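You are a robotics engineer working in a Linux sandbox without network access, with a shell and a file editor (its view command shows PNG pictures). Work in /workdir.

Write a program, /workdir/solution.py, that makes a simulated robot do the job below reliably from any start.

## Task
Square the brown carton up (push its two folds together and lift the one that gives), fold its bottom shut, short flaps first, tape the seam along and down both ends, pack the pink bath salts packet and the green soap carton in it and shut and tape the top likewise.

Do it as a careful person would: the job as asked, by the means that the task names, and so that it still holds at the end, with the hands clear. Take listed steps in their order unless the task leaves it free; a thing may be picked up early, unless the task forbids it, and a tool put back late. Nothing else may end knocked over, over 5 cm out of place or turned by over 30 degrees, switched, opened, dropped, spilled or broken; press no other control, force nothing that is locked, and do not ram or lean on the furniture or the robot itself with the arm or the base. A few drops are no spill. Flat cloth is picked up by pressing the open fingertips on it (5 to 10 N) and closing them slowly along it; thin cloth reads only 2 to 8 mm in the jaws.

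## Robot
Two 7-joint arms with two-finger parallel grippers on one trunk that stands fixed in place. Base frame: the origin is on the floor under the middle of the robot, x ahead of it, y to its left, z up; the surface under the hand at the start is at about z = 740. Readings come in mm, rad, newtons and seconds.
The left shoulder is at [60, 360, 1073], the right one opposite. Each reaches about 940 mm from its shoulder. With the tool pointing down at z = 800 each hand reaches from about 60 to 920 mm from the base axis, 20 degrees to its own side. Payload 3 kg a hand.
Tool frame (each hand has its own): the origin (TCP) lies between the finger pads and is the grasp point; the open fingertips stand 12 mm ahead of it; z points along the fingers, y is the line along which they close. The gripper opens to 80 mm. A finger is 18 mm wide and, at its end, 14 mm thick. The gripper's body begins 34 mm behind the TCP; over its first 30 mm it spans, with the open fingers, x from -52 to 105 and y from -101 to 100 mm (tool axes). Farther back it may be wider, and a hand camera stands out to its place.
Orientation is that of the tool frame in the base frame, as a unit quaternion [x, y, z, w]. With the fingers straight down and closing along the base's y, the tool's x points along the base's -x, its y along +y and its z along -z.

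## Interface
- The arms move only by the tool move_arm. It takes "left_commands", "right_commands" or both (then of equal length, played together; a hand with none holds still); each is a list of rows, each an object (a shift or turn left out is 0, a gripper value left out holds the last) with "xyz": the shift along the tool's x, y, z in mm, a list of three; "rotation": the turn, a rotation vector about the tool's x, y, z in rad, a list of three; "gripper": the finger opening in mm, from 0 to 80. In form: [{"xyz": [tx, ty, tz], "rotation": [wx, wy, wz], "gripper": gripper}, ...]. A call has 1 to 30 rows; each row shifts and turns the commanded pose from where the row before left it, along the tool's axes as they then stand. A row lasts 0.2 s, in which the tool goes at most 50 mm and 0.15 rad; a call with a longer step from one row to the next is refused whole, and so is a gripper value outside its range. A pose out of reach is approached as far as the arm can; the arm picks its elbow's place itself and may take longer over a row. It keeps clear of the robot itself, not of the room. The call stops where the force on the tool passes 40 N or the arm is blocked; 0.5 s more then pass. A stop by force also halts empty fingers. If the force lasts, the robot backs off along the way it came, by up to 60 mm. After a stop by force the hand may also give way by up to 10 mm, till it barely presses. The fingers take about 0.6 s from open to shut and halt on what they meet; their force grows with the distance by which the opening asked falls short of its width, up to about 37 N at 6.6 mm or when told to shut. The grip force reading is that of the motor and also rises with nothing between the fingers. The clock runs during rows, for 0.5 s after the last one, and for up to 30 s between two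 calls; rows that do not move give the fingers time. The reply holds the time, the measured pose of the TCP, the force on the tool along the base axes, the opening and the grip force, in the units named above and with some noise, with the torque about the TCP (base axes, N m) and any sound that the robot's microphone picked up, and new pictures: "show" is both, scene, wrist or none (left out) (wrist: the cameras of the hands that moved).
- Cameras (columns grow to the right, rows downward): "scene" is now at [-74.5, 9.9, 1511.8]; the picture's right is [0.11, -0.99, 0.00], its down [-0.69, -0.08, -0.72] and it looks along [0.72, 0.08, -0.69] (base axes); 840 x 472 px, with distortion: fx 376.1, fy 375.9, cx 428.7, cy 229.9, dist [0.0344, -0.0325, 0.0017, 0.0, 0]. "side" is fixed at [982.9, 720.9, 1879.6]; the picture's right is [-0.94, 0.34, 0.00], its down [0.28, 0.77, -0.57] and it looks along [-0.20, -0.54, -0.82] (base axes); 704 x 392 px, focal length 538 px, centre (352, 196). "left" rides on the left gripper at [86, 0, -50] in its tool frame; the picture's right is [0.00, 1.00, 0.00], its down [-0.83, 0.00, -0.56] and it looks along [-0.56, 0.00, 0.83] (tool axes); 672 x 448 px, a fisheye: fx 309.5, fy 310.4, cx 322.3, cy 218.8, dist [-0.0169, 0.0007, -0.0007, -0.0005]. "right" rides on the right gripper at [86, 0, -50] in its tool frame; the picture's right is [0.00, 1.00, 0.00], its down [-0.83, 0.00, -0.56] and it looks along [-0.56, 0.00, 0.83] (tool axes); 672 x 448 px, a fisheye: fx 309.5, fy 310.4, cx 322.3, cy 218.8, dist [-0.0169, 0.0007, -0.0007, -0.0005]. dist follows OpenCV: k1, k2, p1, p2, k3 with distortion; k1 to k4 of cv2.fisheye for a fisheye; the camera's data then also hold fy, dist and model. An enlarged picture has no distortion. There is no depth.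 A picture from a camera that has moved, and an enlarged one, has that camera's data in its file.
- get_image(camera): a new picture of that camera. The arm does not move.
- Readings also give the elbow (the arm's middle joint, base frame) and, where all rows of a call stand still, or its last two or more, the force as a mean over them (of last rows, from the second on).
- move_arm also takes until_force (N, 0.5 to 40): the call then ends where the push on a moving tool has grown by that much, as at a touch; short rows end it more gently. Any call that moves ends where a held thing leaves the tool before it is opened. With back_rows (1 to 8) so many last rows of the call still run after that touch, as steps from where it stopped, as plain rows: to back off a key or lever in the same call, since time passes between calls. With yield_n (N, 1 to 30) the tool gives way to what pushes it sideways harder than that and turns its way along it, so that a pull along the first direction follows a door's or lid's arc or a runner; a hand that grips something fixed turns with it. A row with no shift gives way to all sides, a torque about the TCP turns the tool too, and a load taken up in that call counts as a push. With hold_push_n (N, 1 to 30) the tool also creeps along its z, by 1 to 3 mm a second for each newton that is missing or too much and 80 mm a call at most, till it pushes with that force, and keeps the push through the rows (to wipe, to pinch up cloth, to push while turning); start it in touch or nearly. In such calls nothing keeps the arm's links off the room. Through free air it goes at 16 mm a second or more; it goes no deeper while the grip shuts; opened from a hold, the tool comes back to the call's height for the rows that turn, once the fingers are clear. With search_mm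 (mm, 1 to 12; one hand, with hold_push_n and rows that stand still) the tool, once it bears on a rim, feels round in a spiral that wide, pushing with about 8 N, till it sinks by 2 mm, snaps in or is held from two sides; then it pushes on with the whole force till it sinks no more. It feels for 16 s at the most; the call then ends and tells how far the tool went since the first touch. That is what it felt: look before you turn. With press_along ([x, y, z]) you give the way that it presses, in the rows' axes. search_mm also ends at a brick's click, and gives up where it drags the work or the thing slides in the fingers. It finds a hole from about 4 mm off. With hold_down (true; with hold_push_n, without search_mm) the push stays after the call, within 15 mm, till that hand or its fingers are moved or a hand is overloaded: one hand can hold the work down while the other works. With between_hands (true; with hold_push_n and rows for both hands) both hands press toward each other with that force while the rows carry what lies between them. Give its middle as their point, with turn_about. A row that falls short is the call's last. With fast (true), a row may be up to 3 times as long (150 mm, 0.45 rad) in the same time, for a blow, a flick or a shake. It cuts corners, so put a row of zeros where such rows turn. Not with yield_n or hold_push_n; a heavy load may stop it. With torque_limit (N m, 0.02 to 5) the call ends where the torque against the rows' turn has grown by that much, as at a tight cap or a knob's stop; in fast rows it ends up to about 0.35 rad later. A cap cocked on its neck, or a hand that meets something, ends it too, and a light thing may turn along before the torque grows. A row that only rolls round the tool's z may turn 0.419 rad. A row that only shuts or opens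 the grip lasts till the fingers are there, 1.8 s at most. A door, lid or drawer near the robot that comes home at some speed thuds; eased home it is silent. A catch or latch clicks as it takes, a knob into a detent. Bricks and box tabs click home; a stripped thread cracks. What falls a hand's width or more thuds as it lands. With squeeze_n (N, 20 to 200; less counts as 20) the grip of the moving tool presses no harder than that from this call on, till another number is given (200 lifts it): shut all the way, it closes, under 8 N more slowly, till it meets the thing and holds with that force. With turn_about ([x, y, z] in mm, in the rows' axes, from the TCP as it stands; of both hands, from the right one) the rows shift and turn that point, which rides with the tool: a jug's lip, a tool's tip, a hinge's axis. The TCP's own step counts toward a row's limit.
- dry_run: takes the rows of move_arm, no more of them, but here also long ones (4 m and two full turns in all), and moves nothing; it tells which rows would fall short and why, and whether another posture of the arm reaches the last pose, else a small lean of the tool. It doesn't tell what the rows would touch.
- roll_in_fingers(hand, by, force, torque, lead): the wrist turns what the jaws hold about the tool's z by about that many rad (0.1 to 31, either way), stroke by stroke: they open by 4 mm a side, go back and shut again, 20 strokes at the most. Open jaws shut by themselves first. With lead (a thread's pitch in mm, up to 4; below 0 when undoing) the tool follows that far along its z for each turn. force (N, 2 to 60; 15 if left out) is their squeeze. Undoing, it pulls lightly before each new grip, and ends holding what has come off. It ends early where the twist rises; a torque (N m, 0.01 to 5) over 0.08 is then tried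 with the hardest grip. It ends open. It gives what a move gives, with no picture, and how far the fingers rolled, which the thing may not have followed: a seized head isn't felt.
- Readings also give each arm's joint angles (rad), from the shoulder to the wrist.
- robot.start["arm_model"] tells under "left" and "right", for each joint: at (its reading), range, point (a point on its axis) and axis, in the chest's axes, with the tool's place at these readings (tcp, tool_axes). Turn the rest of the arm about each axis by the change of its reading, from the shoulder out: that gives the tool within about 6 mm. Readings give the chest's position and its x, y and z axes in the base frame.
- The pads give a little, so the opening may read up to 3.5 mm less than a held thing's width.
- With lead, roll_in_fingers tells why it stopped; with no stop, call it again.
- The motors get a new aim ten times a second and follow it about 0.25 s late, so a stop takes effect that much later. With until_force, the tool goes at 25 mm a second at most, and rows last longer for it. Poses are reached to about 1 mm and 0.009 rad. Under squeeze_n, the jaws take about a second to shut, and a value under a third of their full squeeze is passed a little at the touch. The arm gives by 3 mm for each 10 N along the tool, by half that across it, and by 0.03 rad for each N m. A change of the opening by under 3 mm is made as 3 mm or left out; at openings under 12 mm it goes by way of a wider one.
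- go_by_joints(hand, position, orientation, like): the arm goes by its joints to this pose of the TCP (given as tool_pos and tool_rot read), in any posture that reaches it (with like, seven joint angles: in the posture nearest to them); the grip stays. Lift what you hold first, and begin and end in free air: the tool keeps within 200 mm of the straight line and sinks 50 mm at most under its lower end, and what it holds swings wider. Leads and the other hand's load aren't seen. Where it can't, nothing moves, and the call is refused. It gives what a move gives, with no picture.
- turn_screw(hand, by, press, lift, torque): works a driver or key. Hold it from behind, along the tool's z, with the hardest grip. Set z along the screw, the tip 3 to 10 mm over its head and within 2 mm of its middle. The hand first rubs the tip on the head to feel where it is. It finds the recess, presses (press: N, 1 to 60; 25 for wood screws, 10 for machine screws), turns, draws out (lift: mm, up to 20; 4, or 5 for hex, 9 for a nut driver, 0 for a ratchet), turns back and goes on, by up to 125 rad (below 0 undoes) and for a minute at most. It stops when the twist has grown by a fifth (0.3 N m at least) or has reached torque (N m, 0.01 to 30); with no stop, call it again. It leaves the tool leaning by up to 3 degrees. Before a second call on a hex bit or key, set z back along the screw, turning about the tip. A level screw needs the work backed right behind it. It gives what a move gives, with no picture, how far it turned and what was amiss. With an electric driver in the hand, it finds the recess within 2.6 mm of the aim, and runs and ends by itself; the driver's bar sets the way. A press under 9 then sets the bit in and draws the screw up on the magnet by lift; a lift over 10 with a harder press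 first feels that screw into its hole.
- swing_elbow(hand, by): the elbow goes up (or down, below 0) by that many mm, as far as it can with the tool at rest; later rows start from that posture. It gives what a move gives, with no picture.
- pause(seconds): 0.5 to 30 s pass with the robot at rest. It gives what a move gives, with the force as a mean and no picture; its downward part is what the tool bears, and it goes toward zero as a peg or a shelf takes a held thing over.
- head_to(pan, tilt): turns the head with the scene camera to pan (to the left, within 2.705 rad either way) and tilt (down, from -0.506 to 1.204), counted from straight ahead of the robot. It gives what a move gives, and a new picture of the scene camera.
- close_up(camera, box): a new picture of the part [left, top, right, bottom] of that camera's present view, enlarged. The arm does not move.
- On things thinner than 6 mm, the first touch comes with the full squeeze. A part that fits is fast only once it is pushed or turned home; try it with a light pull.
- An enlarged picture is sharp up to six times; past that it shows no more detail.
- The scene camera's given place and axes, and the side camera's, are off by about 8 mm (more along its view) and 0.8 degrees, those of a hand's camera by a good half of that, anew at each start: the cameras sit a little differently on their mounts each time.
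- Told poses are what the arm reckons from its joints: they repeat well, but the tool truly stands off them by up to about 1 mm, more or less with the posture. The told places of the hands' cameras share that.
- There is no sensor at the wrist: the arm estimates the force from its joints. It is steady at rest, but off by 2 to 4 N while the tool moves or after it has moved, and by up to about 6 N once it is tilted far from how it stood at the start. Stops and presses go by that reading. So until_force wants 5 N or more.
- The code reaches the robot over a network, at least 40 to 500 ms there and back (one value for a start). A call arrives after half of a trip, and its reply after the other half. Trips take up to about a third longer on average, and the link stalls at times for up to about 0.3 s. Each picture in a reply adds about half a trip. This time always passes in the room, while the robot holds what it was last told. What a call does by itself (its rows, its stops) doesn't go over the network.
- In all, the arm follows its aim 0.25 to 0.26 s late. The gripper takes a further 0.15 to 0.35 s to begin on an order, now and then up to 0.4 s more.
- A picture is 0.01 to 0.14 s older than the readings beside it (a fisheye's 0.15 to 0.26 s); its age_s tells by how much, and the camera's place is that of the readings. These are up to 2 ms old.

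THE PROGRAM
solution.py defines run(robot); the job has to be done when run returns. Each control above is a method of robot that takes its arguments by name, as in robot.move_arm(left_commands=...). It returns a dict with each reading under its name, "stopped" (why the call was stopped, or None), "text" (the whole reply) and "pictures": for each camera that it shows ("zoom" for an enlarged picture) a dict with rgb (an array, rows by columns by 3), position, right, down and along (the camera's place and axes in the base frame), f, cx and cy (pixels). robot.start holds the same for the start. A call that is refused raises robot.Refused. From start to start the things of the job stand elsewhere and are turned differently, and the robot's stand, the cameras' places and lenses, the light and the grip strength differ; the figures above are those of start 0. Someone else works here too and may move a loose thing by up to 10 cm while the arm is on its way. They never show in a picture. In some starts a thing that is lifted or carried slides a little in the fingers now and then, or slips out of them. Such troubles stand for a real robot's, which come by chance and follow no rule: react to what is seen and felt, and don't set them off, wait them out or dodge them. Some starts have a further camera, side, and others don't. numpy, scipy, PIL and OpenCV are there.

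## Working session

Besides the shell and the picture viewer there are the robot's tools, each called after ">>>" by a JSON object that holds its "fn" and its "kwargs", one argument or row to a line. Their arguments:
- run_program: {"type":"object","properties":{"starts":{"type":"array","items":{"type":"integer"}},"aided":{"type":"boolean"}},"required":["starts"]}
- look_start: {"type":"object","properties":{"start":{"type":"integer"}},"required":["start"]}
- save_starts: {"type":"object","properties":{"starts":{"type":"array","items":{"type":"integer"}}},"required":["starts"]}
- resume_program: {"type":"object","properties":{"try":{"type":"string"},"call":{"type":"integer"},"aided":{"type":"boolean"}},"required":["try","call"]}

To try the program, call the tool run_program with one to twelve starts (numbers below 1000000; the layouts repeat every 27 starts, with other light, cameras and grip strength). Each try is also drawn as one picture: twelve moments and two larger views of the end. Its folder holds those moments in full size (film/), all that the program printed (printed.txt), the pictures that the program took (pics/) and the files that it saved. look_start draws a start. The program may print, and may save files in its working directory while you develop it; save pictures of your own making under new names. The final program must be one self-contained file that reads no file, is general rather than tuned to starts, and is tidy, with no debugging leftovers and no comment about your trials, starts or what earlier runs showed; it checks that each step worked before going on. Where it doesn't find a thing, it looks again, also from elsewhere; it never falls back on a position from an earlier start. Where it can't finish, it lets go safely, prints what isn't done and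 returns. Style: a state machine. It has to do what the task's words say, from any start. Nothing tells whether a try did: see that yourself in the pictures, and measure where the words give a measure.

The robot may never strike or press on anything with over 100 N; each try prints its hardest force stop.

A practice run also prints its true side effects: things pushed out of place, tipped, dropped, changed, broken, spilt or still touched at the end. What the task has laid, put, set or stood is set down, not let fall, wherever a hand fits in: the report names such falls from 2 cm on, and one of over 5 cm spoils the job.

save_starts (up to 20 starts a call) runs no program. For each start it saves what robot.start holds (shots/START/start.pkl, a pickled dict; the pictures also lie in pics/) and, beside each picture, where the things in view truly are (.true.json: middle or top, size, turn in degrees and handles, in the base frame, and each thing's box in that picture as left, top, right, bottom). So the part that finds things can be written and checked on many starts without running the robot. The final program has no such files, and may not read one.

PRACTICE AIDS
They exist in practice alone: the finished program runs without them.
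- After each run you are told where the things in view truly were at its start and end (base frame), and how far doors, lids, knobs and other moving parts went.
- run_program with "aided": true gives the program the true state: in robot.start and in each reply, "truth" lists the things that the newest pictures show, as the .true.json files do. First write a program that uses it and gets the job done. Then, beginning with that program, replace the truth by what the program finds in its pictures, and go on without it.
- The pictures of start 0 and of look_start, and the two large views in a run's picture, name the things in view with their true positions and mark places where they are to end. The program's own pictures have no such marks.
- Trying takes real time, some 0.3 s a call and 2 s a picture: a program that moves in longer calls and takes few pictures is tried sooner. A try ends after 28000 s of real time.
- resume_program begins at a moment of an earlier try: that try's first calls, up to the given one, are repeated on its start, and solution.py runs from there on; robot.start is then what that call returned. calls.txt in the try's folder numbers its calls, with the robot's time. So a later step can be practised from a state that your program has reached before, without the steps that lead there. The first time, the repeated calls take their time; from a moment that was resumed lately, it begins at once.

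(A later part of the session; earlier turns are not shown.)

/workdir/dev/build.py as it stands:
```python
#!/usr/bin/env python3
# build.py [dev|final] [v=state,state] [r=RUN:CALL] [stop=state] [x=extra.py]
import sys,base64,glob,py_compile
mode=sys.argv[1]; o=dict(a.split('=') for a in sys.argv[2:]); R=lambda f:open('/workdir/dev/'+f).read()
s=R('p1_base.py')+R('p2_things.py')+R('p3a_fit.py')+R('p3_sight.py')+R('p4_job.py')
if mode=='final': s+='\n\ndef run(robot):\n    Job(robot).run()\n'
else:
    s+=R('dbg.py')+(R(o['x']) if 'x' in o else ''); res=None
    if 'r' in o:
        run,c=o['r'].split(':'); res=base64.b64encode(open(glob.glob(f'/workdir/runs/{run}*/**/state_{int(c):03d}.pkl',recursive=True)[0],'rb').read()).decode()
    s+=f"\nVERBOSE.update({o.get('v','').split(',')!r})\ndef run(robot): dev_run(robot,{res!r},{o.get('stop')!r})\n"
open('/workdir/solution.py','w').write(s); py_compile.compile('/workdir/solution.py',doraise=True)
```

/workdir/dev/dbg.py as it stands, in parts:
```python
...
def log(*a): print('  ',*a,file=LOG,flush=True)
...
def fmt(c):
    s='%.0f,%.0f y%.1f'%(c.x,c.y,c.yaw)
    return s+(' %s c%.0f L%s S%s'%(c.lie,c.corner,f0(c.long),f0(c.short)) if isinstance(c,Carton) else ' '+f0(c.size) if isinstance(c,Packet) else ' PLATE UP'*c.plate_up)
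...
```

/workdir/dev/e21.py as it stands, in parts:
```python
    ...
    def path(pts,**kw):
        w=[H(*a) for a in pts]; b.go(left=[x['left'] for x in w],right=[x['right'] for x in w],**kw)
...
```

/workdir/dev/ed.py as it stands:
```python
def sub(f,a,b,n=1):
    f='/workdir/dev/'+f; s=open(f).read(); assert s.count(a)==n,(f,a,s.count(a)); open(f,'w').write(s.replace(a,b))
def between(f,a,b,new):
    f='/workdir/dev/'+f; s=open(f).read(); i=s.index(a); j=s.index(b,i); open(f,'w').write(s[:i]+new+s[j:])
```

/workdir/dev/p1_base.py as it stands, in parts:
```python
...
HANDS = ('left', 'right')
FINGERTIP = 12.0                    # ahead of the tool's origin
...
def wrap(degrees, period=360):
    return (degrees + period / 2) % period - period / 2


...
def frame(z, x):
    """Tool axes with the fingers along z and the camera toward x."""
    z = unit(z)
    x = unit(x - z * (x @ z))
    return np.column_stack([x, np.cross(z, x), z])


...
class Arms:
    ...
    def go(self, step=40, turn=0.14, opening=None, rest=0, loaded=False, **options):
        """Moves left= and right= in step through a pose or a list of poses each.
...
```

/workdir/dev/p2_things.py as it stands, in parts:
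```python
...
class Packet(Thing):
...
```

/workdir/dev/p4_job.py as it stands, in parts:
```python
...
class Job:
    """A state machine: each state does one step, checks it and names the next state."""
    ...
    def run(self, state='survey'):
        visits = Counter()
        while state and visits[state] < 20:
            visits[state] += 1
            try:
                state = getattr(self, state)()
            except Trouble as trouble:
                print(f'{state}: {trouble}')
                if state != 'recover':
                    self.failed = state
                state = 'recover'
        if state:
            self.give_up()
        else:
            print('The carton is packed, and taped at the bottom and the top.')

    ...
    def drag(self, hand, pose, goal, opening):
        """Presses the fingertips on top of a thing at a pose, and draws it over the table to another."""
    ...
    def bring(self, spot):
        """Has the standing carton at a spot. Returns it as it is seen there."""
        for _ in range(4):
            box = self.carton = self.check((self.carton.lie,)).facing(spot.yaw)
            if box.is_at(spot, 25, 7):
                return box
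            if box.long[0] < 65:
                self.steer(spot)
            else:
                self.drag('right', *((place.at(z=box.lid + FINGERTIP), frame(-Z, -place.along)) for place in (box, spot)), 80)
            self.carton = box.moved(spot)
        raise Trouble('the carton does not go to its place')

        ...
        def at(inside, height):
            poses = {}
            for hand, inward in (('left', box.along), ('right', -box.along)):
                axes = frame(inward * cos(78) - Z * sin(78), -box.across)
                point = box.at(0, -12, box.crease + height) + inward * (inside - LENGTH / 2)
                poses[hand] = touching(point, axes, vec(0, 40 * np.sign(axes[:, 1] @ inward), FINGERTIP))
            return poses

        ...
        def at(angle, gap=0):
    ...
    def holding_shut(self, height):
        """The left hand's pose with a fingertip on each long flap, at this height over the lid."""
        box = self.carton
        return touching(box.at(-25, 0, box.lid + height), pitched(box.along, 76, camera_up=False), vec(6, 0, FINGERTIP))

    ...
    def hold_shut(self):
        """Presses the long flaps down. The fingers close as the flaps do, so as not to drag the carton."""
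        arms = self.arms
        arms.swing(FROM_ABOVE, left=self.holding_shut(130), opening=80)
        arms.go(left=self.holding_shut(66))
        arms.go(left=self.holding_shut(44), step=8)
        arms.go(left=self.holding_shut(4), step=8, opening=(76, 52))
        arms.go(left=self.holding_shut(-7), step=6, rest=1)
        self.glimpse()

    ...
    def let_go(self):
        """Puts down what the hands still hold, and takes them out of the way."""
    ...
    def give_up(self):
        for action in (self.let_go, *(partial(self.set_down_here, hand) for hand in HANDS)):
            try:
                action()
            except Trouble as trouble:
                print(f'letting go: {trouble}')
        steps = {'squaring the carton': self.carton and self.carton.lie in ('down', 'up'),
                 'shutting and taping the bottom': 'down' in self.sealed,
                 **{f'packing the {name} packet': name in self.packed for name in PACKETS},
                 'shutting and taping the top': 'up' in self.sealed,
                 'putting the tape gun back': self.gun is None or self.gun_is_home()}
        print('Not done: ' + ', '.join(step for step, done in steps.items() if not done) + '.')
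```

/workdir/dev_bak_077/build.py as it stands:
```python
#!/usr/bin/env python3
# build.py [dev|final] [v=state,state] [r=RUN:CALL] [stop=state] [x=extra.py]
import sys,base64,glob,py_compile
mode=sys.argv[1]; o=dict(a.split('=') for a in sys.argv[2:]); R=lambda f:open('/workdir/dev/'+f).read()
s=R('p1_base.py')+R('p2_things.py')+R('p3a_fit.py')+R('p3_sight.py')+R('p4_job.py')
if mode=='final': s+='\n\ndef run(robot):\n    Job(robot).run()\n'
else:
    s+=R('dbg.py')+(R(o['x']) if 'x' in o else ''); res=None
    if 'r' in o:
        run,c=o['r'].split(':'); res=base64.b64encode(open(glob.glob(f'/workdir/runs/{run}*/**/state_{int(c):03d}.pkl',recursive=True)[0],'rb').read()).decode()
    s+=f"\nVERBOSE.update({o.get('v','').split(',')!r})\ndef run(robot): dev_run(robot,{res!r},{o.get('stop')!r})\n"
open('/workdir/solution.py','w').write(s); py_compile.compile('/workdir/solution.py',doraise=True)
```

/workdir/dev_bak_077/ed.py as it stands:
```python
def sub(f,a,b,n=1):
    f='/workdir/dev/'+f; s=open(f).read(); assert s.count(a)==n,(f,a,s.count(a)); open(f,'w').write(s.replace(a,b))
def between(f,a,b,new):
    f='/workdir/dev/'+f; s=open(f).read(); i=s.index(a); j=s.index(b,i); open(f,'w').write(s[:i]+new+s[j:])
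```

```bash
cd /workdir/dev; cut -c1-150 ../runs/081_start67/log.txt | sed 's/| box.*//' | head -50
```

```text
clear_space #52 t72
   #54 find pink 737,190 y0.1 105,52,42 q0.97  | d 1.2,-0.5,0.1
   #56 find green 941,90 y95.9 90,54,32 q1.00  | d 1.6,-1.4,-0.1
   #57 L874,113,934 F-1,2,-0 o28  
   #59 L903,102,795 F-0,1,-1 o28  
   #61 L904,102,775 F-1,2,6 o28  
   #63 L905,101,775 F-3,2,10 o29  
   #65 L838,121,774 F3,1,10 o30  
   #67 L838,122,886 F1,2,-0 o28  
   #69 L400,430,1100 F-2,1,-0 o28  
clear_space #70 t92
   #72 find pink 733,197 y-1.3 105,52,42 q1.00  | d 0.9,-0.5,0.7
   #74 find green 875,110 y96.5 90,54,32 q1.00  | d 1.1,-1.2,-0.5
   #75 L818,141,968 F-1,2,0 o72  
   #77 L857,128,816 F0,2,-1 o72  
   #79 L876,109,772 F-0,1,0 o72  
   #81 L875,110,772 F-0,2,1 o58  
   #83 L868,117,789 F0,2,-3 o58  
   #85 L854,125,832 F-0,1,-2 o58  
   #87 L723,158,835 F2,-1,-1 o56  
   #89 L591,191,835 F2,2,-1 o56  
   #91 L591,190,798 F-1,2,-2 o56  
   #93 L592,190,776 F0,1,1 o56 stopped in row 5 (left hand): the force on the tool changed by as much as was asked; the comman 
   #95 L592,190,776 F-0,1,1 o72  
   #97 L592,191,886 F1,1,0 o72  
   #99 L400,428,1101 F-1,0,-0 o72  
clear_space #100 t132
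   #102 find green 592,194 y2.6 90,54,32 q0.74  | d 0.5,-0.5,-0.4
   #104 find pink 730,215 y-13.5 105,52,42 q1.00  | d 1.6,-0.4,0.5
END #104 t132
```

```bash
cd /workdir/dev; cat > x11.py <<'E'

def tov(self):
    a=self.ahead_spot
    for spot in (replace(a,yaw=20,y=a.y-40,x=a.x+20),a,replace(a,yaw=-60,y=a.y+50),a):
        log('TO',fmt(Packet(spot.x,spot.y,spot.yaw)))
        try: self.bring(spot)
        except Trouble as t: log(t); self.let_go()
Job.turn_over=tov
E
./build.py dev r=077_start72:130 x=x11.py
```

```text
(no output)
```

>>> {"fn": "resume_program", "kwargs": {
  "try": "077_start72",
  "call": 130,
  "aided": true
}}

```text
start 72: the program ran to its end; ended at 484 s after 113 calls; force stops 0; side effects: none; picture: runs/082_start72/film.png
truly, at the start (base frame, mm): brown carton middle [589.0, -203.0, 742.0], turned -115.0 degrees; pink bath salts packet middle [650.0, 37.0, 761.0], turned -58.0 degrees; brown carton inside top [548.0, -184.0, 818.0], turned -115.0 degrees; green soap carton middle [549.0, 26.0, 756.0], turned -84.0 degrees; brown carton back wall middle [526.0, -339.0, 751.0], turned to 178.0 degrees (shut 90.0, open 0.0); brown carton right wall middle [513.0, -366.0, 744.0], turned to 2.0 degrees (shut 90.0, open 0.0); brown carton back bottom flap middle [445.0, -301.0, 751.0], turned to 0.0 degrees (shut 90.0, open 0.0); brown carton back top flap middle [606.0, -376.0, 751.0], turned to 0.0 degrees (shut 90.0, open 0.0); brown carton right bottom flap middle [436.0, -330.0, 744.0], turned to -0.0 degrees (shut 90.0, open 0.0); brown carton right top flap middle [590.0, -402.0, 744.0], turned to -0.0 degrees (shut 90.0, open 0.0); brown carton front bottom flap middle [508.0, -165.0, 742.0], turned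 to 0.0 degrees (shut 90.0, open 0.0); brown carton left wall middle [601.0, -175.0, 748.0], turned to 2.0 degrees (shut 90.0, open 0.0); brown carton front top flap middle [669.0, -240.0, 742.0], turned to 0.0 degrees (shut 90.0, open 0.0); brown carton left bottom flap middle [524.0, -140.0, 748.0], turned to 0.0 degrees (shut 90.0, open 0.0); red tape gun middle [624.0, -537.0, 769.0], turned 14.0 degrees; brown carton left top flap middle [678.0, -211.0, 748.0], turned to 0.0 degrees (shut 90.0, open 0.0)
truly, at the end (base frame, mm): brown carton middle [645.0, -146.0, 866.0], turned -26.0 degrees; pink bath salts packet middle [640.0, 238.0, 761.0], turned 0.0 degrees; brown carton inside top [679.0, -77.0, 911.0], turned -26.0 degrees; green soap carton middle [496.0, 237.0, 756.0], turned 0.0 degrees; red tape gun middle [625.0, -536.0, 769.0], turned 14.0 degrees
truly, parts that move: brown carton back wall turns from 90 (shut) to 0 (open) degrees: 178 at the start, 92.5 to 178 on the way, 92.5 at the end; brown carton right wall turns from 90 (shut) to 0 (open) degrees: 2 at the start, 2 to 87.5 on the way, 87.5 at the end; brown carton back bottom flap turns from 90 (shut) to 0 (open) degrees: 0 at the start, 0 to 90.4 on the way, 90.2 at the end; brown carton back top flap turns from 90 (shut) to 0 (open) degrees: 0 at the start, -0.1 to 2 on the way, 0.5 at the end; brown carton right bottom flap turns from 90 (shut) to 0 (open) degrees: -0 at the start, -0 to 91.3 on the way, 91.2 at the end; brown carton right top flap turns from 90 (shut) to 0 (open) degrees: -0 at the start, -0 to -0 on the way, -0 at the end; brown carton front bottom flap turns from 90 (shut) to 0 (open) degrees: 0 at the start, 0 to 90.4 on the way, 90.3 at the end; brown carton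 left wall turns from 90 (shut) to 0 (open) degrees: 2 at the start, 2 to 87.5 on the way, 87.5 at the end
tape: 213 mm along the seam, 62 and 62 mm down the ends
The carton is packed, and taped at the bottom and the top.
```

```bash
cd /workdir/dev; cut -c1-130 ../runs/082_start72/log.txt | sed 's/| box.*//' | head -50
```

```text
tape_far_end #132 t253
   #134 in_hand gun [ 2.5  0.  -0.6] -0.1 q0.79
   #136 find carton 686,-74 y-18.9 down c87 L44,46 S85,84 q1.00  | d 0.9,-0.6,0.1 c88 L42,44 S91,91
   #141 L665,-68,933 F-4,2,25 o51 
   #143 glimpse carton 686,-74 y-18.7 down c87 L90,90 S90,90 q0.99  | d 1.9,-0.3,0.3 c88 L90,90 S91,91
   #144 R852,-129,1031 F-2,0,-5 o22 
   #145 R816,-119,1033 F5,-2,-5 o23 
   #146 R810,-116,1114 F-1,-0,-6 o22 
   #147 R810,-116,1108 F-1,1,2 o22 
tape_seam #147 t285
   #148 R780,-105,1108 F-1,0,2 o22 
   #152 glimpse carton 683,-72 y-18.9 down c87 L90,90 S90,90 q0.94  | d 1.7,0.1,0.1 c87 L90,90 S91,91
tape_near_end #157 t309
cut_tape #159 t315
return_gun #164 t327
check_tape #169 t344
   #171 find carton 684,-73 y-18.1 down c87 L90,90 S90,90 q0.96  | d 4.4,-0.7,0.9 c90 L-99,-99 S-99,-99
   #173 find gun 626,-536 y13.7 q0.97  | d 1.3,0.2,-0.3
   #179 tape (62.0, 213.0, 62.0)
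turn_over #179 t361
   TO 700,-118 y20.0 0,0,0
   #181 find carton 684,-73 y-18.1 down c87 L90,90 S90,90 q0.96  | d 4.3,-0.7,0.9 c90 L-99,-99 S-99,-99
   #190 find carton 701,-119 y14.7 down c88 L90,90 S90,90 q0.90  | d 4.3,0.3,-0.3 c90 L-99,-99 S-99,-99
   TO 680,-78 y-20.0 0,0,0
   #192 find carton 701,-119 y14.7 down c88 L90,90 S90,90 q0.90  | d 4.2,0.2,-0.3 c90 L-99,-99 S-99,-99
   rejoint right
   #202 find carton 681,-78 y-16.0 down c87 L90,89 S90,90 q0.95  | d 4.4,-1.3,0.0 c90 L-99,-99 S-99,-99
   TO 680,-28 y-60.0 0,0,0
   #204 find carton 681,-77 y-16.0 down c87 L90,89 S90,90 q0.96  | d 4.4,-1.3,0.0 c90 L-99,-99 S-99,-99
   rejoint right
   #214 find carton 679,-26 y-52.6 down c87 L90,89 S90,90 q0.95  | d 1.8,-2.4,0.4 c90 L-99,-99 S-99,-99
   #223 find carton 679,-26 y-53.0 down c87 L90,90 S90,90 q0.96  | d 2.7,-3.2,0.0 c90 L-99,-99 S-99,-99
   #232 find carton 679,-25 y-54.4 down c87 L90,90 S90,90 q0.96  | d 2.8,-3.0,0.6 c90 L-99,-99 S-99,-99
   TO 680,-78 y-20.0 0,0,0
   #234 find carton 679,-25 y-54.5 down c87 L90,91 S90,90 q0.96  | d 2.8,-3.1,0.5 c90 L-99,-99 S-99,-99
   #243 find carton 683,-79 y-25.7 down c87 L90,91 S90,90 q0.85  | d 4.5,-1.8,0.3 c90 L-99,-99 S-99,-99
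END #243 t483
```

```bash
cd /workdir/dev; cat > /tmp/e.py <<'E'
import sys; sys.path.insert(0,'/workdir/dev')
from ed import *
f='p4_job.py'
sub(f,'''                self.drag('right', *((place.at(z=box.lid + FINGERTIP), frame(-Z, -place.along)) for place in (box, spot)), 80)
''','''                beyond = replace(spot, yaw=spot.yaw + np.clip(wrap(spot.yaw - box.yaw), -6, 6))      # the wrist gives
                self.drag('right', *((place.at(z=box.lid + FINGERTIP), frame(-Z, -place.along)) for place in (box, beyond)), 80)
''')
sub(f,"step=8, opening=(76, 52))\n        arms.go(left=self.holding_shut(-7), step=6, rest=1)","step=8, opening=(76, 52), loaded=True)\n        arms.go(left=self.holding_shut(-7), step=6, rest=1, loaded=True)")
sub(f,"            except Trouble as trouble:\n                print(f'{state}: {trouble}')","            except (Trouble, ValueError, cv2.error) as trouble:      # the latter two: a picture that makes no sense\n                print(f'{state}: {trouble}')")
sub(f,"        for action in (self.let_go, *(partial(self.set_down_here, hand) for hand in HANDS)):","        setting_down = [partial(self.set_down_here, hand) for hand in HANDS]\n        for action in (self.let_go, *setting_down, *([self.tidy_up, *setting_down] if self.gun else [])):")
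sub(f,"            except Trouble as trouble:\n                print(f'letting go","            except (Trouble, ValueError, cv2.error) as trouble:\n                print(f'letting go")
E
python3 /tmp/e.py; ./build.py dev; cat summ.py
```

```text
#!/usr/bin/env python3
import sys,glob,re
for d in sorted(glob.glob(f'/workdir/runs/{sys.argv[1]}_*')):
    L=open(d+'/log.txt').read().split('\n'); out=[]; st=''
    for i,l in enumerate(L):
        if l[:1].isalpha() and not l.startswith('TROUBLE'): st=l.split()[0]
        if l.startswith('TROUBLE'): out.append('  '+st+': '+re.sub(r'\(the readings.*one|; the commanded.*one|the arm was stopped: |\'','',l[8:])[:150])
        elif re.match(r'   #\d+ [LR]\d',l): out.append('    '+st+' '+l.strip()[:70])
        elif (m:=re.search(r' q(0\.\d\d)',l)) and 'find' in l and float(m[1])<(0.68 if 'gun' in l else 0.7): out.append('    '+st+' '+l.strip()[:100])
        elif 'in_hand' in l and (m:=re.search(r'\[(.*)\] (\S+)',l)) and (max(abs(float(v)) for v in m[1].split())>6 or abs(float(m[2]))>3): out.append('    '+l.strip())
    print(d[14:],L[-2]); print(*out[:int(sys.argv[2]) if len(sys.argv)>2 else 12],sep='\n') if out else 0
```

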